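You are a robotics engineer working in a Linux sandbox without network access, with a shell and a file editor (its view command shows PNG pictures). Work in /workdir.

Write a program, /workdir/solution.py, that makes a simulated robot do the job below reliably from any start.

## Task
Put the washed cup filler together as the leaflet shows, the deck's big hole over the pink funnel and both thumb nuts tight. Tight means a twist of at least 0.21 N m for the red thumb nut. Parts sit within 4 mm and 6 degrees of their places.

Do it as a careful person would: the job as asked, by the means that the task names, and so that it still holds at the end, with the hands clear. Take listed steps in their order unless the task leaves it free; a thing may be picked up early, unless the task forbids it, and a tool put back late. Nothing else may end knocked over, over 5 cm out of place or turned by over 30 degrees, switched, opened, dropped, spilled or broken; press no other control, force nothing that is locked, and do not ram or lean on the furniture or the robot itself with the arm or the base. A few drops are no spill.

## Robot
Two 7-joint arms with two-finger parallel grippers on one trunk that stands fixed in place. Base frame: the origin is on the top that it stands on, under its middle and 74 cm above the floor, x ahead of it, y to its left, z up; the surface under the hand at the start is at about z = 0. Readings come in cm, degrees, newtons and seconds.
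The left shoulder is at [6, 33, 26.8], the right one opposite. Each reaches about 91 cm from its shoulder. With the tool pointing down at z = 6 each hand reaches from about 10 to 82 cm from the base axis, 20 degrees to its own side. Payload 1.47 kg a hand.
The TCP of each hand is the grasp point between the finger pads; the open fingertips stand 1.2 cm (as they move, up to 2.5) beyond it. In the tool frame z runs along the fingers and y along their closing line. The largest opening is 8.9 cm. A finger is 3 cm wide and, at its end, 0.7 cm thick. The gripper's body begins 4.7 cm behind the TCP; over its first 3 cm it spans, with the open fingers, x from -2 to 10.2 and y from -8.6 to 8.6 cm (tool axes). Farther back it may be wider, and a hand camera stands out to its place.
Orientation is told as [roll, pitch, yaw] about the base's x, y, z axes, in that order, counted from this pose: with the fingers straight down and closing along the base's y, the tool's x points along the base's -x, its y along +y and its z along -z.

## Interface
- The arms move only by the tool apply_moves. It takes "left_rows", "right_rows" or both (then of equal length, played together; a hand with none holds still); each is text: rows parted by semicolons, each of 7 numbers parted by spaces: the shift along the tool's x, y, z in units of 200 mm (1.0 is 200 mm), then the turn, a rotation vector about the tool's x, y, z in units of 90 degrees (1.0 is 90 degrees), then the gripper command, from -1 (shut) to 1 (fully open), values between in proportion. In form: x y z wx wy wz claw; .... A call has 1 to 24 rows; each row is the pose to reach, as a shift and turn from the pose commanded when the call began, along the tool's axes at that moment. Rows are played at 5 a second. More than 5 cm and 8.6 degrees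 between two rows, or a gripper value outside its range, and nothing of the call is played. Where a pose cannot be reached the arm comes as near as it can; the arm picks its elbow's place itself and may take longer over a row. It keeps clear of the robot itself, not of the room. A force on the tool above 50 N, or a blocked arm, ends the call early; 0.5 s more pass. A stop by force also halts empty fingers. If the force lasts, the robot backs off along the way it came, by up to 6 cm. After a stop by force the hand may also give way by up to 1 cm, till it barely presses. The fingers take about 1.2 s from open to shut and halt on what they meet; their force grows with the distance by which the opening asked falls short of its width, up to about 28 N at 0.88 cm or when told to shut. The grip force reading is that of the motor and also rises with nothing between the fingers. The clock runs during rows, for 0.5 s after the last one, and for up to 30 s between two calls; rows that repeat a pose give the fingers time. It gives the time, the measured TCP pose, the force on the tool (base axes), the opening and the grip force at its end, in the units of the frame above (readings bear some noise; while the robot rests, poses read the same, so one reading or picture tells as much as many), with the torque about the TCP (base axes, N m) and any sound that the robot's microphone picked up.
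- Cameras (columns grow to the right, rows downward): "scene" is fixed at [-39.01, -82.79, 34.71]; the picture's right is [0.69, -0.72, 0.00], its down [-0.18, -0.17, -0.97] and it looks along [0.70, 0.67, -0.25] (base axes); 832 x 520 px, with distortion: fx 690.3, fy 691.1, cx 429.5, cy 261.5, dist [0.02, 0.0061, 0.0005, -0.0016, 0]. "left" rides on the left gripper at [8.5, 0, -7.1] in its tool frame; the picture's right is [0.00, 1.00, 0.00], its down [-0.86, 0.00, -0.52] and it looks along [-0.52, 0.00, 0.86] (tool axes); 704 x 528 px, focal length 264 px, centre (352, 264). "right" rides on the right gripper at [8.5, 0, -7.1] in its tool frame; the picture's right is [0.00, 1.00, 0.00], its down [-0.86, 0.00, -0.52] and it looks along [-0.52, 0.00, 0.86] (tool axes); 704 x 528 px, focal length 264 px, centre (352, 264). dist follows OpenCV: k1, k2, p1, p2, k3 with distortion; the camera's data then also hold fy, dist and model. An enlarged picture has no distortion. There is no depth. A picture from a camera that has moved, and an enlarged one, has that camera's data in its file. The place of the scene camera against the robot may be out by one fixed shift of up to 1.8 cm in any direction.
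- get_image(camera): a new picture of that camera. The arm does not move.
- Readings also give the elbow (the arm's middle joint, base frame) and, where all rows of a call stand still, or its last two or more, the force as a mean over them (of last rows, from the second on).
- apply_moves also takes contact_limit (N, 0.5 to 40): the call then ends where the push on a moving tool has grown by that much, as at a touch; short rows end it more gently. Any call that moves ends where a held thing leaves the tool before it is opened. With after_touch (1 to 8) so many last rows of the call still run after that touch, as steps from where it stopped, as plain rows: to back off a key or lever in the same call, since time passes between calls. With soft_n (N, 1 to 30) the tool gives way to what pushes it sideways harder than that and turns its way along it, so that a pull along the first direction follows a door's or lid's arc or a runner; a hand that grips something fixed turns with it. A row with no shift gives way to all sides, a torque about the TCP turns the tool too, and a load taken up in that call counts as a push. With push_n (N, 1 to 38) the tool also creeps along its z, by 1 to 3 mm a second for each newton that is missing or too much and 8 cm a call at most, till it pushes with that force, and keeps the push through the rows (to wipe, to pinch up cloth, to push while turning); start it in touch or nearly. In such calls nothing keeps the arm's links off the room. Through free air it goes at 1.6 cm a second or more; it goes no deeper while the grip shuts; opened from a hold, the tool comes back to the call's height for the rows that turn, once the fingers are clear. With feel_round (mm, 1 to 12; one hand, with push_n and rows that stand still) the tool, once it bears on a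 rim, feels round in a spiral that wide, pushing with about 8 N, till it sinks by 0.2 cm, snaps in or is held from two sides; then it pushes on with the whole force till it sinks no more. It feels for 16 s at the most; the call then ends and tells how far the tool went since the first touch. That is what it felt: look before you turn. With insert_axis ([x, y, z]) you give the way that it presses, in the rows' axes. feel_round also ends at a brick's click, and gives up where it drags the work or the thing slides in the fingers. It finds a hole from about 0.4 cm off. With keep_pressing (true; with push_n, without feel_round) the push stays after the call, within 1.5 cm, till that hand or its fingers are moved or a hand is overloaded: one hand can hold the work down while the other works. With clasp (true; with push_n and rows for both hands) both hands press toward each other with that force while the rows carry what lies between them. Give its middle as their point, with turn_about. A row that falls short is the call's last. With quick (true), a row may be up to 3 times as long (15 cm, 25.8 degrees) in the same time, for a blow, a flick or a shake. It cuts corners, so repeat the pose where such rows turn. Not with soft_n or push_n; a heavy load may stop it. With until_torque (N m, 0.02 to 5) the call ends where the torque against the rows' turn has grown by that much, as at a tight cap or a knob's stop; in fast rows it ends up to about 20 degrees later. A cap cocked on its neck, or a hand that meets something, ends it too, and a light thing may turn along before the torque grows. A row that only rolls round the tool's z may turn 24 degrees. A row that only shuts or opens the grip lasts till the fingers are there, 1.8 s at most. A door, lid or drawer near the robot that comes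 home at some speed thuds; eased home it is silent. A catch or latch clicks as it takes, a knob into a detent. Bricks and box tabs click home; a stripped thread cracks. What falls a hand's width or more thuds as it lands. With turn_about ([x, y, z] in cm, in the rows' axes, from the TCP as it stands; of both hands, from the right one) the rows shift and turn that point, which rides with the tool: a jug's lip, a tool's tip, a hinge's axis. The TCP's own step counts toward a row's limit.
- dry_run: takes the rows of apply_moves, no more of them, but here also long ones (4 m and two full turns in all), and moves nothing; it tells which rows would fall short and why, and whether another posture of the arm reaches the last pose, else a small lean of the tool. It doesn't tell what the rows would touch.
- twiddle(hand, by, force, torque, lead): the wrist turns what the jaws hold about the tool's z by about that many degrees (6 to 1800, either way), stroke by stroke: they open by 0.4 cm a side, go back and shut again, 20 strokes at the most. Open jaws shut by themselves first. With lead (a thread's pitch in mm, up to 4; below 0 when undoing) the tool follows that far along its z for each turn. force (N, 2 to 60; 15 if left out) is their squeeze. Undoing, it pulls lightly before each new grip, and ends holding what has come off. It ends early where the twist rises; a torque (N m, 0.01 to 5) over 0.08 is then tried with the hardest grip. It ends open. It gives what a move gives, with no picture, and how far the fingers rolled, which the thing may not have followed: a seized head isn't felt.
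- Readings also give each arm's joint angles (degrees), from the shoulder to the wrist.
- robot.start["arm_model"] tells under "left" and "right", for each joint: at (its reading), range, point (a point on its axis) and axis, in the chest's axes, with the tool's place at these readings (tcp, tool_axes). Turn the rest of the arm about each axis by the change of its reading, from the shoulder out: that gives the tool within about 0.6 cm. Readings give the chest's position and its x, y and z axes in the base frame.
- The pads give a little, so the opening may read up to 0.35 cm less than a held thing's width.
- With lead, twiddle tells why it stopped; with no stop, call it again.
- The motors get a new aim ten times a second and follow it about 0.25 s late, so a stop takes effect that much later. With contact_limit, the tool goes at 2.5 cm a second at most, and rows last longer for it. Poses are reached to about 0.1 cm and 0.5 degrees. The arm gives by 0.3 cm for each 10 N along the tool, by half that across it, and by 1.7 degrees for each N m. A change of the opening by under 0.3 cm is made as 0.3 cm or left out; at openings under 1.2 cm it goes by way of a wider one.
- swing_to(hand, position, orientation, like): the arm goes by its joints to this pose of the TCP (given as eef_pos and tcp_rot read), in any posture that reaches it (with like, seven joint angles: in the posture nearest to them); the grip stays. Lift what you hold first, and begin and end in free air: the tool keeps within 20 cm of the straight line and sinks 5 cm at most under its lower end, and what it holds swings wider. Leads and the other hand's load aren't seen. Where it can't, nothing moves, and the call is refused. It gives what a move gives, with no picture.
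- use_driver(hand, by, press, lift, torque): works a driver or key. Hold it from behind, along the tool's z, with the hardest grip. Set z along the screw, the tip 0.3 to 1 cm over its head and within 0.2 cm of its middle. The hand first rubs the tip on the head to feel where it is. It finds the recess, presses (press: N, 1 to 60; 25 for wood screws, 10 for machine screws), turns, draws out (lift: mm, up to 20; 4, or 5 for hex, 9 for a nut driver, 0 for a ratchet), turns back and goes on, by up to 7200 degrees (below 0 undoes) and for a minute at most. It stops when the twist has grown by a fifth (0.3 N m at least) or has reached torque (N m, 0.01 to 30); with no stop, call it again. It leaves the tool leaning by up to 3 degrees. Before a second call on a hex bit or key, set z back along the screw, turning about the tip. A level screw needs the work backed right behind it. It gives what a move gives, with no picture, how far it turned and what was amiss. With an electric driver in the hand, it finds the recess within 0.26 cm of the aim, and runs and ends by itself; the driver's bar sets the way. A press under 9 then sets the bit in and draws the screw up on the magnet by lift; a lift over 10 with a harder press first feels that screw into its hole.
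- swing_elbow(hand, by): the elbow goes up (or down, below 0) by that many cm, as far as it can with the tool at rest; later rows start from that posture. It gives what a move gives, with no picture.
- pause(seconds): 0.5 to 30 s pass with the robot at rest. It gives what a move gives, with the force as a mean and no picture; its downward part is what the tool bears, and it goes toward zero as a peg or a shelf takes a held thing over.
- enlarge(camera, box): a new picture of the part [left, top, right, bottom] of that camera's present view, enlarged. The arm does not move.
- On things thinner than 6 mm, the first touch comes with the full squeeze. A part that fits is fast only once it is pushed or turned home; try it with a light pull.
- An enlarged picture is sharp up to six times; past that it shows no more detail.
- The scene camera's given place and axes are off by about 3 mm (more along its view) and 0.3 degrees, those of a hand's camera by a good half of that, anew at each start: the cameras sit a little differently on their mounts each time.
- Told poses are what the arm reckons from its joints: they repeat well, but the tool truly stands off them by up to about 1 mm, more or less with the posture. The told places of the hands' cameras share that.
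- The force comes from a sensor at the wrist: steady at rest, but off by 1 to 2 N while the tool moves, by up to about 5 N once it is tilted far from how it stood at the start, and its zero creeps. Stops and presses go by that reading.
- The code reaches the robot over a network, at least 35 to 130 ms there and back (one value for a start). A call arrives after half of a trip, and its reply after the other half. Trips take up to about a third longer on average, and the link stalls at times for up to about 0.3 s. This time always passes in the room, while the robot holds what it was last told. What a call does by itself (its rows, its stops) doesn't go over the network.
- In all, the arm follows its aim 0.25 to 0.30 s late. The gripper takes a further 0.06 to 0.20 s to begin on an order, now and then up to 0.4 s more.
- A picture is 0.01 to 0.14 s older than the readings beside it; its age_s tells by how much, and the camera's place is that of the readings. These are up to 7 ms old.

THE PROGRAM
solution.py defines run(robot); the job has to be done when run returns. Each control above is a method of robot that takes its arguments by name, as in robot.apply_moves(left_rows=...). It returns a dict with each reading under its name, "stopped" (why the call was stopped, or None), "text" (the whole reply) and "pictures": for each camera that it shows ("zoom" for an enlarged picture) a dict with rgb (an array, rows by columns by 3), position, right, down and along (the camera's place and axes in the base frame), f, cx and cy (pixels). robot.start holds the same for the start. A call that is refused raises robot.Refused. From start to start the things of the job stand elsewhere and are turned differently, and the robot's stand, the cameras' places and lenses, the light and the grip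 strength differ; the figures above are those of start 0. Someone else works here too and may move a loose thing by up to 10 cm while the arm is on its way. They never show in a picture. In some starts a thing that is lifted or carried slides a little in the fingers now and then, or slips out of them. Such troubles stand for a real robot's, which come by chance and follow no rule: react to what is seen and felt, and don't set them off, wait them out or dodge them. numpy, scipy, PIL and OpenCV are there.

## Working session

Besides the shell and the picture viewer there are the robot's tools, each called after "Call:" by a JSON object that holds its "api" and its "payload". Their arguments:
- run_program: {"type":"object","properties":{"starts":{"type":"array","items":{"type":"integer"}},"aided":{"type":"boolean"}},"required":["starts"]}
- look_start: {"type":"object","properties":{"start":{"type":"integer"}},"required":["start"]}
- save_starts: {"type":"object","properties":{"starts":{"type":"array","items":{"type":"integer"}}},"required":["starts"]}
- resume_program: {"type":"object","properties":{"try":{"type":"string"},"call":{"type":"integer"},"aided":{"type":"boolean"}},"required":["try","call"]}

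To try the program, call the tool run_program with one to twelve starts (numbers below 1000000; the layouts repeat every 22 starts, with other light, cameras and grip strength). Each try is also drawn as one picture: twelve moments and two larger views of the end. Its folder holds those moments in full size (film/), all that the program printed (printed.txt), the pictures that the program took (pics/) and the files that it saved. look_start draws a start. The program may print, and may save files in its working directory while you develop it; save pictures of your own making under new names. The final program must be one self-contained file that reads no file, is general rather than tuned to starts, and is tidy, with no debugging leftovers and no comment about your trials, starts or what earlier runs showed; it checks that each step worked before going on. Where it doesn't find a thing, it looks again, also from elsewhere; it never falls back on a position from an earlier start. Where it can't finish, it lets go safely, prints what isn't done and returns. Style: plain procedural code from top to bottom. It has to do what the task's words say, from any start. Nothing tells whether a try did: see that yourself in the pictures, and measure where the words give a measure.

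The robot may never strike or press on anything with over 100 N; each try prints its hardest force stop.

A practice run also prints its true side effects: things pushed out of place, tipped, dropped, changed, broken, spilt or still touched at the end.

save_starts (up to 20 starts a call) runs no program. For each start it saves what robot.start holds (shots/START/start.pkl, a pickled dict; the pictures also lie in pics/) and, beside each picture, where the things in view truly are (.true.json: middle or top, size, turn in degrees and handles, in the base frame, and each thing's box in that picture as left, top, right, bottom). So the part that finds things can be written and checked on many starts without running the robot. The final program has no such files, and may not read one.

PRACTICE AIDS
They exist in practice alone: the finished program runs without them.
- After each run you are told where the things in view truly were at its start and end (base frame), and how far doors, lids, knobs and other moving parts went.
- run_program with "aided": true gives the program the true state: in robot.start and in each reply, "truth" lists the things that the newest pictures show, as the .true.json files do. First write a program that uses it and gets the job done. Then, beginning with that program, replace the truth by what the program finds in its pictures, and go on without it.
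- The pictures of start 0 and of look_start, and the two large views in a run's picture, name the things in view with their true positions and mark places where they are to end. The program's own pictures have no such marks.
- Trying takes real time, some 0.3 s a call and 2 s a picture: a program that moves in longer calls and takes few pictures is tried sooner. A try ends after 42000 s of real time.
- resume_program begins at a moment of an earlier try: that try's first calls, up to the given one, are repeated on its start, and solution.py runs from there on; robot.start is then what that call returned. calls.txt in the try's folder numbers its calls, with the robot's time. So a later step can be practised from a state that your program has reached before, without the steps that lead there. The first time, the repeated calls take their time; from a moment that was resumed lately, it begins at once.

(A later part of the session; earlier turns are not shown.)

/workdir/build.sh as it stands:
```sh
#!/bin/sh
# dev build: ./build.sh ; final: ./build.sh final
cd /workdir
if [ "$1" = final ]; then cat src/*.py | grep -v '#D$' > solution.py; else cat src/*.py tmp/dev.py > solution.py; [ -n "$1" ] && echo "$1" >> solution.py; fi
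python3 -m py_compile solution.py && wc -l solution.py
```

```bash
cd /workdir && cat src/50_plan.py; cat tmp/dev.py
```

```text
# ---------------------------------------------------------------- choosing how to hold a part

GRIPS = {  # width, opening on the way there, height of the fingertips on the part, distance from its axis
    'funnel': (5.3, 7.2, 3.5, 0), 'leg': (1.8, 3.4, 9.2, 0), 'deck': (1.94, 4.0, 0.85, 0),
    'cup wheel': (3.0, 4.8, 1.02, 0), 'tube': (4.2, 5.8, 1.2, 0), 'cover wheel': (2.8, 4.6, 1.02, 0),
    'bridge': (5.6, 7.2, 0.2, 0), 'nut': (2.8, 4.4, 0.45, 0), 'hopper': (0.75, 2.4, 8.45, 4.93)}
FALLEN_GRIP_HEIGHTS = {'funnel': 2.6, 'leg': 4.3, 'tube': 0.15, 'nut': 0.1}
LOOSENING = 0.75
YAWS = np.arange(0, 360, 10)
LEANS = (0, -10, 10, -18, 18, -26, 26)
STANDING_UP_LEANS = (-28, 28, -36, 36, -45, 45, -54, 54)
LAYING_DOWN_LEANS = (-90, 90, -72, 72, -108, 108, -126, 126, -144, 144)
WRIST_HEIGHT = 24.7


def has_fallen(part):
    return tilt_of(part['pose']) > 40


def grasp_pose(part, yaw, lean):
    """The tool's pose in the part's frame. A fallen part is taken deeper, as it only has to be stood on the table."""
    width, _, height, outward = GRIPS[part['kind']]
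    past, slant = 0, abs(math.sin(math.radians(lean)))
    if has_fallen(part):
        height, past = FALLEN_GRIP_HEIGHTS.get(part['kind'], height), -0.3 * np.sign(lean)
    pads = standing(0, 0, height + 0.5 + 1.4 * slant, yaw) @ shift(past, outward, 0)
    return pads @ spin(0, lean, 0) @ DOWN @ shift(0, 0, 0.5 - fingertip(width))


def tool_at(part, grasp):
    """The tool's pose for that grasp, raised where the fingertips would meet what the part rests on."""
    pose, tip = part['pose'] @ grasp, fingertip(GRIPS[part['kind']][0])
    lowest = moved(pose, np.array([[-1.5, 0, tip], [1.5, 0, tip]]))[:, 2].min()
    return raised(pose, max(0, underside(part) + 0.15 - lowest))


def turn_on_seat(part, yaw, lean):
    """How the part is turned on its seat. One that is held from the side is laid down."""
    if lean in LAYING_DOWN_LEANS:
        return spin(0, 0, yaw) @ resting(part['kind'], -90 * np.sign(lean), 0)
    return spin(0, 0, yaw)


def obstacle_points(part):
    """Points on all other parts, on the robot's own feet, and under the deck, where the hand can't come down."""
    points = [moved(thing['pose'], OUTLINES[thing['kind']]) for thing in other_parts(part)]
    for x, y in state['shoulder'].values():
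        points += [circle(x, y, z, radius, 1.5)[:, :3] for z, radius in ((1.5, 7), (6, 6), (11, 6), (16, 6), (21, 8))]
    for deck in [thing for thing in assembly() if thing['kind'] == 'deck']:
        points += [moved(raised(deck['pose'], -depth), OUTLINES['deck']) for depth in (4, 8)]
    return np.vstack(points + [circle(0, 0, z, 7.5, 1.5)[:, :3] for z in (3, 7, 10.5)])


def cells_under(points):
    cells = np.rint(points[:, :2] - TABLE_CELLS[0, 0, :2]).astype(int)
    return tuple(np.clip(cells, 0, np.array(TABLE_CELLS.shape[:2]) - 1).T)


def clearance(hand, pose, boxes, obstacles):
    """The least room that the gripper, the wrist and the forearm have at the pose."""
    local = moved(inverse(pose), obstacles)
    local = local[(abs(local[:, :2]) < 14).all(1) & (local[:, 2] < 7)][:, None]
    outside = np.maximum(0, np.maximum(boxes[:, 0] * [1, 1, 0] - [0, 0, 30] - local, local - boxes[:, 1]))
    wrist, shoulder = moved(pose, np.array([0, 0, -WRIST_HEIGHT])), np.array([*state['shoulder'][hand], 60])
    forearm = wrist + np.array([0, 0.15, 0.3])[:, None] * (shoulder - wrist)
    return min(np.linalg.norm(outside, axis=2).min(initial=9), np.linalg.norm(obstacles[:, None] - forearm, axis=2).min() - 5)


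def pose_cost(hand, pose, width, obstacles, floor):
    """How awkward it is to bring the gripper, at that opening, down to the pose."""
    distance, _, winding = bearing(hand, pose)
    reach = distance - WRIST_HEIGHT * np.dot(pose[:2, 2], pose[:2, 3] - state['shoulder'][hand]) / distance
    if not (35 < winding < 325 and 17 < reach < 71 and tilt_of(pose) > 122 and abs(pose[2, 1]) < 0.45):
        return np.inf
    boxes = gripper_boxes(width)
    body = np.vstack([boxes[4:, 1], np.c_[boxes[4:, 0, 0], boxes[4:, 1, 1:]], [(6, 6, -WRIST_HEIGHT), (-6, 6, -WRIST_HEIGHT)]])
    corners = moved(pose, np.vstack([body, body * [1, -1, 1]]))
    room = min(clearance(hand, pose, boxes, obstacles), corners[:, 2].min() - floor - 1)
    unknown = ~state['harmless'][cells_under(corners)] & (corners[:, 2] < 20)
    from_other_arm = bearing(other_hand(hand), pose)[0]
    return (30 * (room < 0.05) + 4 * max(0, 1.5 - room) ** 2 + 0.3 * max(0, 3.5 - room) + 0.15 * unknown.sum()
            + 25 * abs(pose[2, 1]) + (max(0, abs(winding - 180) - 100) / 30) ** 2 + (max(0, reach - 52) / 10) ** 2
            + (max(0, 23 - reach) / 3) ** 2 + (max(0, 22 - from_other_arm) / 5) ** 2)


def grasp_costs(part, seat, hand, lean, obstacles):
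    """The cost of each way to move the part: by the hand's yaw on it, and by the hand's yaw on the seat."""
    kind = part['kind']
    width, opening, _, _ = GRIPS[kind]
    starts = [tool_at(part, grasp_pose(part, yaw, lean)) for yaw in YAWS]
    ends = [seat @ turn_on_seat(part, yaw, lean) @ grasp_pose(part, 0, lean) for yaw in YAWS]
    taking = np.array([pose_cost(hand, pose, opening, obstacles, underside(part)) for pose in starts])
    putting = np.array([pose_cost(hand, pose, width + LOOSENING, obstacles, seat[2, 3]) for pose in ends])
    first, last = (np.array([bearing(hand, pose)[2] for pose in poses]) for poses in (starts, ends))
    for tried_hand, winding in part['tried']:
        taking += (hand == tried_hand) * (2 + 6 * (abs(first - winding) < 30))
    winding = abs(first[:, None] - present_winding(hand)) + 2 * abs(last - first[:, None])
    costs = taking[:, None] + putting + winding / 400 + min(abs(lean), 30) / 10 + 0.5 * state['parked'][hand]
    costs[(YAWS - YAWS[:, None]) % PERIODS.get(kind, 10) != 0] = np.inf
    if kind == 'bridge':
        costs[YAWS % 180 != 0] = np.inf
    return costs


def carrying_height(grasp):
    return SAFE_HEIGHT + max(grasp[2, 3], 2.5)


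def lift_off(part):
    return np.ptp(rims(part)[:, 2]) + 1.5


def choose_grasp(part, seat, leans, limit=30):
    """The handiest hand and grasp that reach, with the part's turn on its seat. None if there is no way."""
    holds, obstacles = [(hand, lean) for hand in HANDS for lean in leans], obstacle_points(part)
    costs = np.array([grasp_costs(part, seat, *hold, obstacles) for hold in holds])
    for _ in range(40):
        if costs.min() > limit:
            break
        hold, first, last = np.unravel_index(costs.argmin(), costs.shape)
        hand, lean = holds[hold]
        start = tool_at(part, grasp_pose(part, YAWS[first], lean))
        grasp, turn = inverse(part['pose']) @ start, turn_on_seat(part, YAWS[last], lean) @ spin(0, 0, -YAWS[first])
        end, height = seat @ turn @ grasp, carrying_height(grasp) + 0.5
        clear_way_for(hand)
        taking = [(start, TRAVEL_HEIGHT), (raised(start, lift_off(part)), 0)]
        if in_reach(hand, taking + [(raised(end, height - end[2, 3]), height), (end, 0)]):
            note('grasp', hand, 'cost %.1f' % costs.min(), 'lean', lean, 'pick', np.round(bearing(hand, start)), round(tilt_of(start)), 'put', np.round(bearing(hand, end)), round(tilt_of(end)), 'yaw', YAWS[last], 'j3', reading(hand, 'joint angles')[2])  #D
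            return hand, grasp, turn
        if in_reach(hand, taking):
            costs[hold][:, abs(wrapped(YAWS - YAWS[last])) < 25] = np.inf
        else:
            costs[hold][abs(wrapped(YAWS - YAWS[first])) < 25] = np.inf
        costs[[other != hand for other, _ in holds]] += 0.3
    note('no way for', part['kind'], 'cost %.1f' % costs.min())  #D
    return None


def height_map(part):
    """How high the other things may stand on each cell of the table or within 4 cm of it."""
    unknown = cv2.morphologyEx(np.uint8(~state['harmless']), cv2.MORPH_OPEN, np.ones((3, 3)))
    heights, points = np.where(unknown, SAFE_HEIGHT, 2.0), obstacle_points(part)
    np.maximum.at(heights, cells_under(points), points[:, 2])
    return cv2.dilate(heights, cv2.getStructuringElement(cv2.MORPH_ELLIPSE, (9, 9)))


def low_way(hand, part, held, goal):
    """The way on which the held part gets to the tool's goal, no higher over the table than the things on it call for."""
    start, heights, highest = state['aim'][hand], height_map(part), carrying_height(inverse(held))
    way = [start, *sum(route(hand, start, goal, present_winding(hand), highest), [])]
    corners = gripper_boxes(GRIPS[part['kind']][0])[:, [[0, 0, 1], [0, 1, 1], [1, 0, 1], [1, 1, 1]], [0, 1, 2]]
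    body = np.vstack([moved(held, OUTLINES[part['kind']]), corners.reshape(-1, 3)])
    needs = [pose[2, 3] + (heights[cells_under(moved(pose, body))] + 2.5 - moved(pose, body)[:, 2]).max() for pose in way]
    needs = [start[2, 3], *np.minimum(np.maximum(needs[:-1], needs[1:]), highest), goal[2, 3]]
    levels = np.minimum(np.maximum.accumulate(needs), np.maximum.accumulate(needs[::-1])[::-1])[1:-1]
    poses = [start]
    for pose in [raised(end, z - end[2, 3]) for *ends, z in zip(way, way[1:], levels) for end in ends] + [goal]:
        if max(gap(poses[-1], pose)) > 0.05:
            poses += line(poses[-1], pose)
    note('   way', ' '.join('%.0f' % moved(pose @ held, OUTLINES[part['kind']])[:, 2].min() for pose in poses))  #D
    return poses[1:]


def free_spots(view, part):
    """A few handy places on the table at which the view shows room for the part, best first."""
    cells = TABLE_CELLS.reshape(-1, 3)
    smooth = pixel_values(edge_distances(view).min(0), project(view, cells)[0]) > 3
    free = bare_table(view).ravel() & smooth
    for thing in state['parts']:
        under = np.linalg.norm(cells[:, :2] - middle_of(thing)[:2], axis=1) < BOUNDS[thing['kind']][1, 0] + 1
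        free[under] = thing is part and underside(part) < 0.3
    room = cv2.distanceTransform(np.uint8(free).reshape(TABLE_CELLS.shape[:2]), cv2.DIST_L2, 5).ravel()
    awkward = sum(abs(np.linalg.norm(cells[:, :2] - state['shoulder'][hand], axis=1) - 40) for hand in HANDS)
    merit = np.where(room > np.ptp(BOUNDS[part['kind']], axis=0).max() / 2 + 2.5, np.minimum(room, 11) - 0.08 * awkward, -np.inf)
    merit[(cells[:, 0] < 12) | (np.linalg.norm(cells[:, :2] - middle_of(part)[:2], axis=1) < 5)] = -np.inf
    spots = []
    while len(spots) < 4 and merit.max() > -np.inf:
        spots.append(cells[merit.argmax()])
        merit[np.linalg.norm(cells - spots[-1], axis=1) < 12] = -np.inf
    note('   spots', spots)  #D
    return [standing(*spot, yaw_of(part['pose'])) for spot in spots]




# ---- development only
import time as _time, pickle as _pickle, base64 as _b64
RESUME = None
_log = open('log.txt', 'w')
_shown = [0]
def note(*words):
    print(*words, file=_log, flush=True)
def show(views, parts, others, score, prior=None):
    for view in views:
        if view['f'] < 300 and score > 0.7: continue
        im = np.ascontiguousarray(view['rgb'][..., ::-1])
        if len(parts) == 1 and prior:
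            with open('v%03d.pkl' % _shown[0], 'wb') as f:
                _pickle.dump(dict(jpg=cv2.imencode('.jpg', im, [1, 93])[1], kind=parts[0]['kind'], pose=parts[0]['pose'], prior=prior[0]['pose'], others=others,
                                  **{k: view[k] for k in ('f', 'centre', 'width', 'told', 'camera', 'tool')}), f)
        e = group_edges(view, parts, others)
        if len(e) > 10:
            ok = edge_planes(view, e, np.eye(4), 0.06)[0]
            for u, k in zip(project(view, e[:, :3])[0] - .5, ok):
                cv2.circle(im, (int(u[0] * 8), int(u[1] * 8)), 8, (0, 255, 255) if k else (255, 0, 255), -1, cv2.LINE_AA, 3)
        cv2.putText(im, '%d %s %.2f' % (_shown[0], parts[0]['kind'], score), (5, 20), 0, .7, (255, 255, 0), 2)
        cv2.imwrite('v%03d.jpg' % _shown[0], im, [1, 80])
        _log.write('[v%d]' % _shown[0]); _shown[0] += 1
INJECT, MISS, DOUBT, STOP_AT = {}, {}, {}, None
SHOVE, TWIST = {}, {}
def shove():
    for kind, dx, dy, yaw in SHOVE.pop(state['step'], []):
        group = assembly() if kind == 'frame' else loose_parts(kind)[:1]
        m = group[0]['pose'] @ standing(dx, dy, 0, yaw) @ inverse(group[0]['pose'])
        for part in group: part['pose'] = m @ part['pose']
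def inject(hand, kind, seat):
    plan = INJECT.pop(state['step'], None)
    if plan:
        share, tilt = plan
        held = state['load']['held']; height = carrying_height(inverse(held))
        way = low_way(hand, state['load']['part'], held, above(hand, seat @ inverse(held), height))
        k = int(len(way) * share)
        if tilt:
            follow(hand, way[:k]); move(hand, raised(state['aim'][hand], max(0, 9 - underside(held_part())))); move(hand, state['aim'][hand] @ spin(0, tilt, 0)); set_opening(hand, GRIPS[kind][0] + 2)
        else:
            first = max(0, k - 6); follow(hand, way[:first]); some = way[first:k + 4]
            rows = rows_for(hand, some)[hand + '_rows'].split('; ')
            claw = 2 * (GRIPS[kind][0] + 2) / FULL_OPENING - 1
            rows = [r if i < k - first - 2 else r.rsplit(' ', 1)[0] + ' %.4f' % claw for i, r in enumerate(rows)]
            command('apply_moves', **{hand + '_rows': '; '.join(rows)}); state['aim'][hand] = tool_pose(hand)
            set_opening(hand, GRIPS[kind][0] + 2)
        set_opening(hand, 0)
        note('INJECTED', plan, reading(hand, 'eef_pos'))
        raise Trouble('injected drop')
def keep_state():
    with open('state%d.pkl' % state['calls'], 'wb') as f:
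        _pickle.dump({k: ({a: b for a, b in v.items() if a != 'pictures'} if k == 'readings' else v) for k, v in state.items() if k != 'robot'}, f)
def resumed(robot):
    if RESUME:
        state.update(_pickle.loads(_b64.b64decode(RESUME)))
        state['surveyed for'] = max(0, state['surveyed for'])
        for p in state['parts']: p.setdefault('aside', False)
    return bool(RESUME)
np.set_printoptions(suppress=True, linewidth=200)

VERIFY = False
def verify():
    for nut in [p for p in assembly() if p['kind'] == 'nut']:
        hand, grasp, turn = choose_grasp(dict(nut, tried=[]) if 0 else nut, nut['pose'], [0], 99)
        take(nut, hand, grasp, None)
        zero = command('pause', seconds=0.6)[hand + '_wrist_torque'][2]; y0 = reading(hand, 'tcp_rot')[2]; out = []
        for k in range(14):
            play(hand, [state['aim'][hand] @ spin(0, 0, 1.5)] * 2)
            t = reading(hand, 'wrist_torque')[2] - zero; out.append((round(wrapped(reading(hand, 'tcp_rot')[2] - y0), 1), round(t, 2)))
            if abs(t) > 0.3: break
        note('VERIFY', out)
        let_go(hand, 'nut')
```

```bash
cd /workdir && cat src/60_job.py
```

```text
# ---------------------------------------------------------------- taking a part and setting it down

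def recheck_near(hand, spot):
    """Looks whether the things near the spot are still where they were seen. Returns whether they are."""
    view, unchanged = look(hand), True
    for part in [the('frame'), *loose_parts()]:
        near = math.dist(middle_of(part)[:2], spot) < 25 and in_sight(view, moved(part['pose'], FILLINGS[part['kind']])).all()
        if near and in_the_open(view, part, other_parts(part)).mean() > 0.7:
            enough = GOOD_FIT - 0.2 * part['seated']
            found, score = refit([view], part, 0.8)
            if score < enough + 0.1:
                found, score = refit([look_at(hand, part)], part, 0.8)
                note('   recheck', part['kind'], np.round(part['pose'][:2, 3], 1), 'fit %.2f' % score)  #D
            if score < enough:
                lose(part)
                unchanged = False
            elif not part['seated']:
                part['pose'] = found['pose']
    return unchanged


def holding(hand):
    return state['opening'][hand] == 0 and reading(hand, 'grip_width') > 0.3


def take(part, hand, grasp, home):
    """Grips the part. Home is where it is to be set down, should it not go to its place."""
    kind = part['kind']
    width, opening, height, _ = GRIPS[kind]
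    hover = shift(0, 0, BOUNDS[kind][1, 2] - height + 2)
    if has_fallen(part):
        hover = shift(*-5 * (part['pose'] @ grasp)[:3, 2])
    state['opening'][hand] = opening
    over = above(hand, hover @ part['pose'] @ grasp, TRAVEL_HEIGHT)
    travel(hand, over, over[2, 3])
    if not recheck_near(hand, middle_of(part)[:2]):
        raise Trouble('something near the %s has been moved' % kind)
    part['tried'].append((hand, bearing(hand, part['pose'] @ grasp)[2]))
    move(hand, hover @ part['pose'] @ grasp)
    found, score = refit([look_at(hand, part, 1.0)], part, 1.0)
    note('   before grasp', np.round(found['pose'][:3, 3], 2), 'moved', np.round(gap(found['pose'], part['pose']), 2), 'fit %.2f' % score)  #D
    if score < GOOD_FIT:
        lose(part)
        raise Trouble('the %s is no longer where it was seen' % kind)
    part['pose'] = found['pose']
    goal = part['pose'] @ grasp
    move(hand, between(hover @ goal, goal, 1 / np.linalg.norm(hover[:3, 3])), 1.0)
    if feel(hand, goal, 0.5):
        if gap(tool_pose(hand), goal)[0] > 0.5:
            raise Trouble('the hand did not get down to the %s' % kind)
        move(hand, raised(state['aim'][hand], 0.2))
    held = inverse(tool_pose(hand)) @ part['pose']
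    set_opening(hand, 0)
    note('   width', reading(hand, 'grip_width'), reading(hand, 'grip_force'), reading(hand, 'force'))  #D
    if abs(reading(hand, 'grip_width') - width) > 0.5:
        set_opening(hand, opening)
        lose(part)
        raise Trouble('the fingers missed the %s' % kind)
    state['load'] = dict(hand=hand, part=part, held=held, taken=held, home=part['pose'] if home is None else home)


def lift(hand, part):
    start = state['aim'][hand]
    stopped = feel(hand, raised(start, 2.4), 0.6, 14)
    if stopped:
        if 'left the tool' not in stopped:
            let_go(hand, part['kind'])
        raise Trouble('the %s did not come up with the hand' % part['kind'])
    move(hand, raised(start, lift_off(part)), 2.5)


def held_part():
    """The part in the fingers, with its pose brought up to date."""
    load = state['load']
    load['part']['pose'] = tool_pose(load['hand']) @ load['held']
    return load['part']


def carry(goal):
    load = state['load']
    follow(load['hand'], low_way(load['hand'], load['part'], load['held'], goal))


def measure_in_hand(view):
    """Measures how the part lies in the fingers. Returns whether it could be made out."""
    part = held_part()
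    pads = view['tool'] @ shift(0, 0, fingertip(view['width']) - 0.7)
    turn = 6 if part['kind'] in PERIODS else 1
    motion, score = fit([view], [part], pads, [0, 0.15, 0.3, 1, 0, turn], other_parts(part))
    distance = gap(motion @ pads, pads)[0]
    if score < GOOD_FIT + 0.2 or distance > 0.17 or is_wide(part['kind']) or part['stray']:
        motion, score = fit([view], [part], pads, [0.6, 0.15, 0.6, 1, 6, turn], other_parts(part))
    if score < GOOD_FIT + 0.15:
        wider = fit([view], [part], pads, [1.2, 0.2, 1.8, 2, 25, 2 * turn], other_parts(part))
        motion, score = max((motion, score), wider, key=lambda result: result[1])
    d = inverse(pads) @ motion @ pads; note('   in hand', np.round(d[:3, 3], 2), np.round(rotation_vector(d), 1), 'fit %.2f' % score, reading(state['load']['hand'], 'grip_width'))  #D
    if score > GOOD_FIT - 0.1:
        part['pose'] = motion @ part['pose']
        state['load']['held'] = inverse(view['tool']) @ part['pose']
    return score > GOOD_FIT - 0.1


def rise(hand):
    """Brings the empty hand up. If the robot's own shoulder is in the way of that, it first moves out from under it."""
    start = state['aim'][hand]
    if play(hand, line(start, raised(start, 3), 1) + line(raised(start, 3), above(hand, raised(start, 6), TRAVEL_HEIGHT))):
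        start = state['aim'][hand]
        feel(hand, between(start, above(hand, raised(start, 6), 0), 0.3), 0.5)
        move(hand, above(hand, state['aim'][hand], TRAVEL_HEIGHT), 1.5)
    reckon(hand)


def let_go(hand, kind):
    set_opening(hand, max(state['opening'][hand], GRIPS[kind][0] + LOOSENING))
    state['load'] = None
    rise(hand)


def set_down():
    """Sets the held part down at its home."""
    load = state['load']
    hand = load['hand']
    carry(raised(load['home'], 4.5) @ inverse(load['held']))
    measure_in_hand(look_at(hand, held_part()))
    goal = load['home'] @ inverse(load['held'])
    if not feel(hand, raised(goal, 0.8), 0.5):
        feel(hand, raised(goal, -0.6), 0.1, 3)
    part = held_part()
    note('   set down', np.round(part['pose'][:3, 3], 2), round(tilt_of(part['pose']), 1), reading(hand, 'force'))  #D
    if gap(part['pose'], load['home'])[0] < 0.7 and tilt_of(load['home']) < 3:
        part['pose'] = load['home']
    else:
        lose(part)
    let_go(hand, part['kind'])


def rearrange(part):
    """Stands the part up at a free and handy spot, or lays it down there, or else moves a neighbour out of the way."""
    view = look_from(*lookouts_over(middle_of(part)[:2])[0])
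    choices = [(part, LEANS, 30)]
    if has_fallen(part):
        choices = [(part, STANDING_UP_LEANS, 17), (part, LAYING_DOWN_LEANS, 30), (part, STANDING_UP_LEANS, 30)]
    nearest = sorted(loose_parts(), key=lambda other: math.dist(middle_of(other), middle_of(part)))
    choices += [(other, LAYING_DOWN_LEANS if has_fallen(other) else LEANS, 30) for other in nearest[1:4]
                if math.dist(middle_of(other), middle_of(part)) < 12 + BOUNDS[other['kind']][1, 0] and not other['aside']]
    for thing, leans, limit in choices:
        for spot in free_spots(view, thing):
            way = choose_grasp(thing, spot, leans, limit)
            if way:
                hand, grasp, turn = way
                ready(hand)
                take(thing, hand, grasp, spot @ turn)
                lift(hand, thing)
                set_down()
                thing['tried'], thing['aside'], part['tried'] = [], thing is not part, []
                return
    lose(part)
    raise Trouble('no way was found to take the %s' % part['kind'])


# ---------------------------------------------------------------- putting a part in its place

STEPS = [  # the part, the part that its place is measured from, its place there, and the height at which it engages
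    ('funnel', 'frame', standing(*RING, 7.0), 2.4),
    *[('leg', 'frame', standing(*pin, 1.0), 1.8) for pin in PINS],
    ('deck', 'frame', standing(0, 0, 12.52), 7.2),
    ('cup wheel', 'frame', standing(0, 0, 13.14), 6.55),
    *[('tube', 'cup wheel', standing(*cup, 0), 0.8) for cup in CUPS],
    ('cover wheel', 'cup wheel', standing(0, 0, 2.17), 4.4),
    ('bridge', 'frame', standing(5.2, 0, 17.5), 2.2),
    *[('nut', 'frame', standing(*rod, 18.5), 1.2) for rod in RODS],
    ('hopper', 'frame', standing(5.2, 0, 16.3), 2.2)]
KEYED_HEIGHTS = {'deck': 1.2, 'cover wheel': 1.5}
LET_GO_HEIGHTS = {'tube': 0.65, 'nut': 0.55}
NUT_TORQUE = 0.3


def present_seat():
    """The place of the part whose turn it is. The cover is turned like the cup wheel, but runs on the frame's rod."""
    kind, base, place, _ = STEPS[state['step']]
    seat = the(base)['pose'] @ place
    if kind == 'cover wheel':
        seat[:2, 3] = the('frame')['pose'][:2, 3]
    return seat


def locate_assembly(hand):
    """Measures anew where the frame stands, and where the wheels on it are and how far they are turned."""
    view, found = look_at(hand, the('frame'), 1.0), False
    for turning in (True, False):
        group = [part for part in assembly() if (part['kind'] in TURNING) == turning]
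        if group:
            axes, others = the('frame')['pose'], other_parts(*group)
            if found:
                motion, score = fine_fit([view], group, axes, [0.1, 0.1, 0, 0, 0, 1], others, (0.25, 0.15, 0.08))
            else:
                motion, score = fit([view], group, axes, [0.6, 0.6, 0, 0, 0, 6 if turning else 2], others)
            note('   assembly', turning, np.round((motion @ group[0]['pose'])[:2, 3], 2), round(yaw_of(motion @ group[0]['pose']), 2), 'fit %.2f' % score)  #D
            if score > GOOD_FIT - 0.1:
                slide = np.eye(4) if found else shift(*(motion @ axes - axes)[:3, 3])
                for part in assembly():
                    part['pose'] = (motion if (part['kind'] in TURNING) == turning else slide) @ part['pose']
                found = True
    if not found:
        lose(the('frame'))
        raise Trouble('the frame is not where it was seen')


def check_hold(view):
    """Makes sure that the part still lies in the fingers well enough to be put in its place."""
    load = state['load']
    kind = load['part']['kind']
    if not measure_in_hand(view):
        raise Trouble('the %s is not in the fingers as it was taken' % kind)
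    pads = shift(0, 0, 2)
    distance, angle = gap(load['held'] @ inverse(load['taken']) @ pads, pads)
    if distance > 1.2 or angle > 10 or kind == 'nut' and (distance > 0.45 or angle > 3.5):
        raise Trouble('the %s has slid in the fingers' % kind)


def carry_over(seat):
    """Carries the part to where both it and the assembly can be seen, and measures the two."""
    hand, held = state['load']['hand'], state['load']['held']
    height = carrying_height(inverse(held))
    over = above(hand, seat @ inverse(held), height)
    if is_wide(held_part()['kind']):
        sides = [over @ shift(0, side, 0) for side in (-17, 17)]
        sides.sort(key=lambda pose: abs(bearing(hand, pose)[0] - 40) + 100 * (abs(bearing(hand, pose)[2] - 180) > 150))
        over = next((pose for pose in sides if in_reach(hand, [(pose, height), (over, height)])), over)
    carry(over)
    check_hold(look_at(hand, held_part()))
    locate_assembly(hand)


def press_home(hand, goal):
    """Lowers the tool to the goal, giving way to pushes from the side. Returns how far above the goal it ends."""
    at_rest = np.array(reading(hand, 'force'))
    for _ in range(10):
        start, before = state['aim'][hand], tool_pose(hand)[2, 3]
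        give = 0.02 * np.clip(reading(hand, 'force') - at_rest, -6, 6)
        goal, start = (shift(*give[:2], 0) @ pose for pose in (goal, start))
        stopped = play(hand, [start] + line(start, raised(goal, -0.2), 0.25), contact_limit=6)
        left = tool_pose(hand)[2, 3] - goal[2, 3]
        stuck = before - tool_pose(hand)[2, 3] < 0.05 and np.hypot(*give[:2]) < 0.025
        if not stopped or left < 0.2 or stuck or 'left the tool' in stopped:
            break
    note('   pressed, left %.2f' % left, reading(hand, 'force'), reading(hand, 'wrist_torque'))  #D
    return left


def feel_round(hand, goal):
    """Lets the held part feel for its place on what it bears on. Returns how far above the goal the tool ends."""
    down = [float(value) for value in -state['aim'][hand][2, :3]]
    command('apply_moves', **rows_for(hand, [state['aim'][hand]] * 2), push_n=8, feel_round=5, insert_axis=down)
    state['aim'][hand] = tool_pose(hand)
    note('   felt round, left %.2f' % (tool_pose(hand)[2, 3] - goal[2, 3]), state['readings']['stopped'], state['readings'].get('the %s tool went since the first touch' % hand), reading(hand, 'force'))  #D
    return tool_pose(hand)[2, 3] - goal[2, 3]


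def lower(hand, goal):
    """Lowers the held part, feeling for its place if it catches. Returns how far above the goal the tool ends."""
    left = press_home(hand, goal)
    return feel_round(hand, goal) if left > 0.3 and holding(hand) else left


def insert(hand, seat):
    """Lowers the held part onto the seat. Returns how far short it ends.

    A part that has to meet pegs or tubes may turn in the fingers on its rod, so it is lined up again just above them.
    """
    kind, goal = held_part()['kind'], seat @ inverse(state['load']['held'])
    if kind not in KEYED_HEIGHTS:
        return lower(hand, raised(goal, LET_GO_HEIGHTS.get(kind, 0)))
    left = lower(hand, raised(goal, KEYED_HEIGHTS[kind]))
    if left > 0.3 or not holding(hand):
        return left + KEYED_HEIGHTS[kind]
    check_hold(look_at(hand, held_part()))
    pose = held_part()['pose']
    turn = wrapped(yaw_of(seat) - yaw_of(pose))
    note('   turn on rod', round(turn, 1)); turn += TWIST.pop(state['step'], 0)  #D
    feel(hand, twisted(shift(*pose[:3, 3]), [0, 0, 0, 0, 0, turn])[0] @ state['aim'][hand], 0.5)
    return press_home(hand, raised(state['aim'][hand], seat[2, 3] - pose[2, 3]))


def put(hand, turn):
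    """Puts the held part in its place."""
    kind, _, _, entry = STEPS[state['step']]
    carry_over(present_seat() @ turn)
    seat = present_seat() @ turn
    travel(hand, raised(seat, SAFE_HEIGHT - seat[2, 3]) @ inverse(state['load']['held']), SAFE_HEIGHT)
    for aside in ((0, 0, 0), (0, 0, 0), (0.12, 0, 2), (-0.12, 0, -2), (0, 0.12, 0), (0, -0.12, 0)):
        seat = present_seat() @ turn
        move(hand, raised(seat, entry + 1.0) @ inverse(state['load']['held']), 2)
        view = look_at(hand, held_part(), 0.8 if is_wide(kind) else 2.0)
        check_hold(view)
        if not is_wide(kind):
            motion, score = fine_fit([view], assembly(), seat, [0.1, 0.1, 0, 0, 0, 0], [held_part()], (0.2, 0.12, 0.08))
            note('   local', np.round(motion[:3, 3], 2), 'fit %.2f' % score)  #D
            show([view], displaced(motion, assembly()), [held_part()], score)  #D
            if score < GOOD_FIT - 0.15:
                locate_assembly(hand)
            seat = present_seat() @ turn if score < GOOD_FIT - 0.15 else motion @ seat
        seat = seat @ standing(*aside[:2], 0, aside[2])
        seat = shift(*MISS.pop(state['step'], (0, 0)), 0) @ seat  #D
        move(hand, raised(seat, entry + 0.6) @ inverse(state['load']['held']), 0.5)
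        left = insert(hand, seat)
        if not holding(hand):
            raise Trouble('the %s slipped out of the fingers' % kind)
        if left <= 0.3:
            return
        stopped = feel(hand, raised(state['aim'][hand], max(0.5, entry + 0.8 - left)), 0.3, 18)
        if stopped and 'force' in stopped:
            return
    raise Trouble('the %s does not go into its place' % kind)


def twiddle(hand, by, **options):
    """Turns the held nut along its thread. Returns why that ended early, if it did."""
    reply = command('twiddle', hand=hand, by=by, force=15, lead=math.copysign(1.0, by), **options)
    note('   twiddle', reply['stopped'], reply['fingers rolled'], reply['strokes'], reading(hand, 'eef_pos'), reading(hand, 'tcp_rot'), reading(hand, 'grip_width'), reply['text'][-330:].replace('\n', ' | '))  #D
    state['aim'][hand], state['opening'][hand] = tool_pose(hand), reading(hand, 'grip_width')
    return reply['stopped']


def tighten(hand):
    """Screws the held nut down. Returns whether it came tight."""
    return any('rose to the torque' in (twiddle(hand, 1800, torque=NUT_TORQUE) or '') for _ in range(6))


def unscrew(hand):
    any(twiddle(hand, -1800, torque=3 * NUT_TORQUE) for _ in range(6))
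    set_opening(hand, 0)


def sits(hand, part, seat):
    """Looks whether the part that has been let go sits in its place."""
    part['pose'] = seat
    turn = 5 if part['kind'] in PERIODS else 0
    motion, score = fit([look_at(hand, part)], [part], seat, [0.15, 0.15, 0.7, 2, 2, turn], other_parts(part))
    distance, angle = gap(motion @ seat, seat)
    d = inverse(seat) @ motion @ seat; note('   check', np.round(d[:3, 3], 2), np.round(rotation_vector(d), 1), 'fit %.2f' % score)  #D
    if DOUBT.get(state['step']): DOUBT[state['step']] -= 1; return False  #D
    level = tilt_of(motion) < (1.6 if part['kind'] in PERIODS else 4.5)
    return score > GOOD_FIT and distance < 0.38 and angle < 4.5 and level


def check_seated(hand, part, turn):
    """Makes sure that the part sits in its place, with a second look from another side where there is doubt."""
    if sits(hand, part, present_seat() @ turn):
        return
    distance, direction, winding = bearing(hand, state['aim'][hand])
    height = max(state['aim'][hand][2, 3], 30)
    travel(hand, about_shoulder(hand, min(distance, 58), direction, height, winding + math.copysign(70, 180 - winding)), height)
    locate_assembly(hand)
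    if not sits(hand, part, present_seat() @ turn):
        lose(part)
        raise Trouble('the %s does not sit in its place' % part['kind'])


# ---------------------------------------------------------------- the job

MOST_FAILURES = 10


def ready(hand):
    if not state['calibrated'][hand]:
        calibrate(hand)
        raise_elbow(hand)


def next_part(kind):
    """The loose part of that kind that is to go in next: first one that is in the way, last one that gave trouble."""
    if len(state['lost']) > state['surveyed for'] and not all_found():
        survey()
    for attempt in range(4):
        wanted = 'frame' if is_wanted('frame') else None if loose_parts(kind) else kind
        if wanted and attempt == 3:
            raise NotFound('the %s was not found' % wanted)
        if wanted:
            survey()
    frame = middle_of(the('frame'))[:2]
    return max(loose_parts(kind), key=lambda part: (math.dist(middle_of(part)[:2], frame) < 11, -len(part['tried']),
                                                    min(bearing(hand, part['pose'])[0] for hand in HANDS)))


def do_step():
    kind = STEPS[state['step']][0]
    note('==', state['step'], kind, 'time', round(state['readings']['time']), 'calls', state['calls']); keep_state(); shove()  #D
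    for _ in range(5):
        part = next_part(kind)
        way = not has_fallen(part) and choose_grasp(part, present_seat(), [0] if kind == 'nut' else LEANS)
        if way:
            break
        rearrange(part)
    else:
        raise Trouble('no way was found to take the %s to its place' % kind)
    hand, grasp, turn = way
    ready(hand)
    take(part, hand, grasp, None)
    if kind == 'nut' and gap(part['pose'], present_seat())[0] < 0.8:
        unscrew(hand)
    lift(hand, part)
    if inject(hand, kind, present_seat() @ turn): pass  #D
    put(hand, turn)
    tight = kind != 'nut' or tighten(hand)
    let_go(hand, kind)
    check_seated(hand, part, turn)
    if not tight:
        raise Trouble('the nut did not come tight')
    part['seated'] = True


def recover():
    """Frees the hands and brings them up."""
    command('pause', seconds=1.0)
    if state['load'] and holding(state['load']['hand']):
        set_down()
    elif state['load']:
        lose(held_part())
        state['load'] = None
    for hand in HANDS:
        if state['aim'][hand][2, 3] < TRAVEL_HEIGHT - 1:
            rise(hand)


def withdraw():
    """Lets go of anything still held, on whatever lies below it, and takes both hands out of the way."""
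    if state['load']:
        hand = state['load']['hand']
        feel(hand, raised(state['aim'][hand], -underside(held_part())), 0.5, 4)
        let_go(hand, held_part()['kind'])
    for hand in HANDS:
        park(hand)


def begin(robot):
    start = robot.start
    state.update({'robot': robot, 'readings': start, 'parts': [], 'load': None, 'step': 0, 'surveys': 0, 'lost': [],
                  'surveyed for': -1, 'frame lost': False, 'harmless': np.zeros(TABLE_CELLS.shape[:2], bool)})
    for name in ('aim', 'opening', 'shoulder', 'mount', 'f', 'camera error', 'calibrated', 'parked'):
        state[name] = {}
    if resumed(robot): return  #D
    state['calls'] = 0  #D
    for hand in HANDS:
        state['aim'][hand] = tool_pose(hand)
        state['opening'][hand] = FULL_OPENING
        state['shoulder'][hand] = np.array(start['arm_model'][hand]['point'][0][:2])
        state['mount'][hand] = inverse(tool_pose(hand)) @ camera_pose(start['pictures'][hand])
        state['f'][hand] = start['pictures'][hand]['f']
        state['camera error'][hand] = np.eye(4)
        state['calibrated'][hand] = state['parked'][hand] = False


def run(robot):
    begin(robot)
    failures = 0
    while state['step'] < len(STEPS) and failures < MOST_FAILURES:
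        try:
            if failures:
                recover()
            do_step()
            state['step'], failures = state['step'] + 1, 0
            if state['step'] == 16 and VERIFY: verify()  #D
            if state['step'] == STOP_AT: return  #D
        except Trouble as trouble:
            note('TROUBLE', trouble)  #D
            print('Step %d: %s.' % (state['step'] + 1, trouble))
            failures += MOST_FAILURES if isinstance(trouble, NotFound) else 1
    if state['step'] < len(STEPS):
        print('Not done. Still to be fitted: %s.' % ', '.join(step[0] for step in STEPS[state['step']:]))
    for action in (recover, withdraw) if failures else (withdraw,):
        try:
            action()
        except Trouble as trouble:
            print('While taking the hands away, %s.' % trouble)
```

```bash
cd /workdir && cp -r src old/src_v4 && ./build.sh final && awk 'length>120{print FILENAME": "FNR": "length": "$0}' solution.py; python3 -m pyflakes solution.py 2>&1 | head; python3 -m pycodestyle --max-line-length=120 solution.py 2>&1 | head; cat sub.py; cat tmp/bs.sh; ls runs | tail -5; ls runs/029*/ | grep -v '^v\|^state' 
```

```text
1627 solution.py
solution.py: 133: 121:         holes=[round_piece(0, 0, (2.03, 0), (2.1, 1))] + [round_piece(x, 0, (0.365, 0), (0.44, 1)) for x in (-5.2, 5.2)],
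solution.py: 243: 121: BOUNDS, OUTLINES, FILLINGS = ({kind: measure(SHAPES[kind]) for kind in SHAPES} for measure in (bounds, outline, filling))
solution.py: 273: 121:         boxes += [[(-1.5, half, tip - low), (1.5, out, tip - high)], [(-1.5, -out, tip - low), (1.5, -half, tip - high)]]
solution.py: 421: 121:             state['aim'][hand] = nearest_on([state['aim'][hand], *some], tool_pose(hand)) if on_line else tool_pose(hand)
solution.py: 785: 131:         found.append((scores[best], dict(kind=kind, pose=poses[best], seated=kind == 'frame', stray=False, aside=False, tried=[])))
solution.py: 786: 128:         scores[np.linalg.norm(middles - middles[best], axis=1) < (0.5 * length if tilt % 180 else 1.2 * BOUNDS[kind][1, 1])] = 0
solution.py: 890: 125:             fits[-1] = max(fits[-1], fit_freely(views, end_for_end), key=lambda entry: peg_shown(views, entry[0]) + entry[1])
solution.py: 1061: 126:     return min(np.linalg.norm(outside, axis=2).min(initial=9), np.linalg.norm(obstacles[:, None] - forearm, axis=2).min() - 5)
solution.py: 1071: 127:     body = np.vstack([boxes[4:, 1], np.c_[boxes[4:, 0, 0], boxes[4:, 1, 1:]], [(6, 6, -WRIST_HEIGHT), (-6, 6, -WRIST_HEIGHT)]])
solution.py: 1141: 122:     """The way on which the held part gets to the tool's goal, no higher over the table than the things on it call for."""
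solution.py: 1146: 122:     needs = [pose[2, 3] + (heights[cells_under(moved(pose, body))] + 2.5 - moved(pose, body)[:, 2]).max() for pose in way]
solution.py: 1166: 129:     merit = np.where(room > np.ptp(BOUNDS[part['kind']], axis=0).max() / 2 + 2.5, np.minimum(room, 11) - 0.08 * awkward, -np.inf)
solution.py: 1181: 126:         near = math.dist(middle_of(part)[:2], spot) < 25 and in_sight(view, moved(part['pose'], FILLINGS[part['kind']])).all()
solution.py: 1276: 123:     if play(hand, line(start, raised(start, 3), 1) + line(raised(start, 3), above(hand, raised(start, 6), TRAVEL_HEIGHT))):
solution.py: 1314: 122:                 if math.dist(middle_of(other), middle_of(part)) < 12 + BOUNDS[other['kind']][1, 0] and not other['aside']]
solution.py: 1512: 128:     travel(hand, about_shoulder(hand, min(distance, 58), direction, height, winding + math.copysign(70, 180 - winding)), height)
python3.13: No module named pyflakes
python3.13: No module named pycodestyle
def sub(f,a,b):
    f='/workdir/src/'+f if '/' not in f else f
    s=open(f).read(); assert s.count(a)==1,(f,a,s.count(a)); open(f,'w').write(s.replace(a,b))
#!/bin/sh
# per-try digest
for d in /workdir/runs/$1_start*; do echo "#### $d  $(grep '^==' $d/log.txt | tail -1)"; 
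grep "^grasp" $d/log.txt | awk '{printf "%s%s ", substr($2,1,1), $4} END {print ""}'
grep "TROUBLE\|felt round\|untwisted\|heard\|stray.*False" $d/log.txt | grep -v "fit 0.[0-4]" | sed 's/\[v[0-9]*\]\(\[v[0-9]*\]\)*\(\[v[0-9]*\]\)/..\2/' | cut -c1-130 | head -${2:-14}; done
027_start28
027_start32
027_start9
028_start23
029_start25
calls.txt
film
film.png
log.txt
pics
printed.txt
solution.py
```

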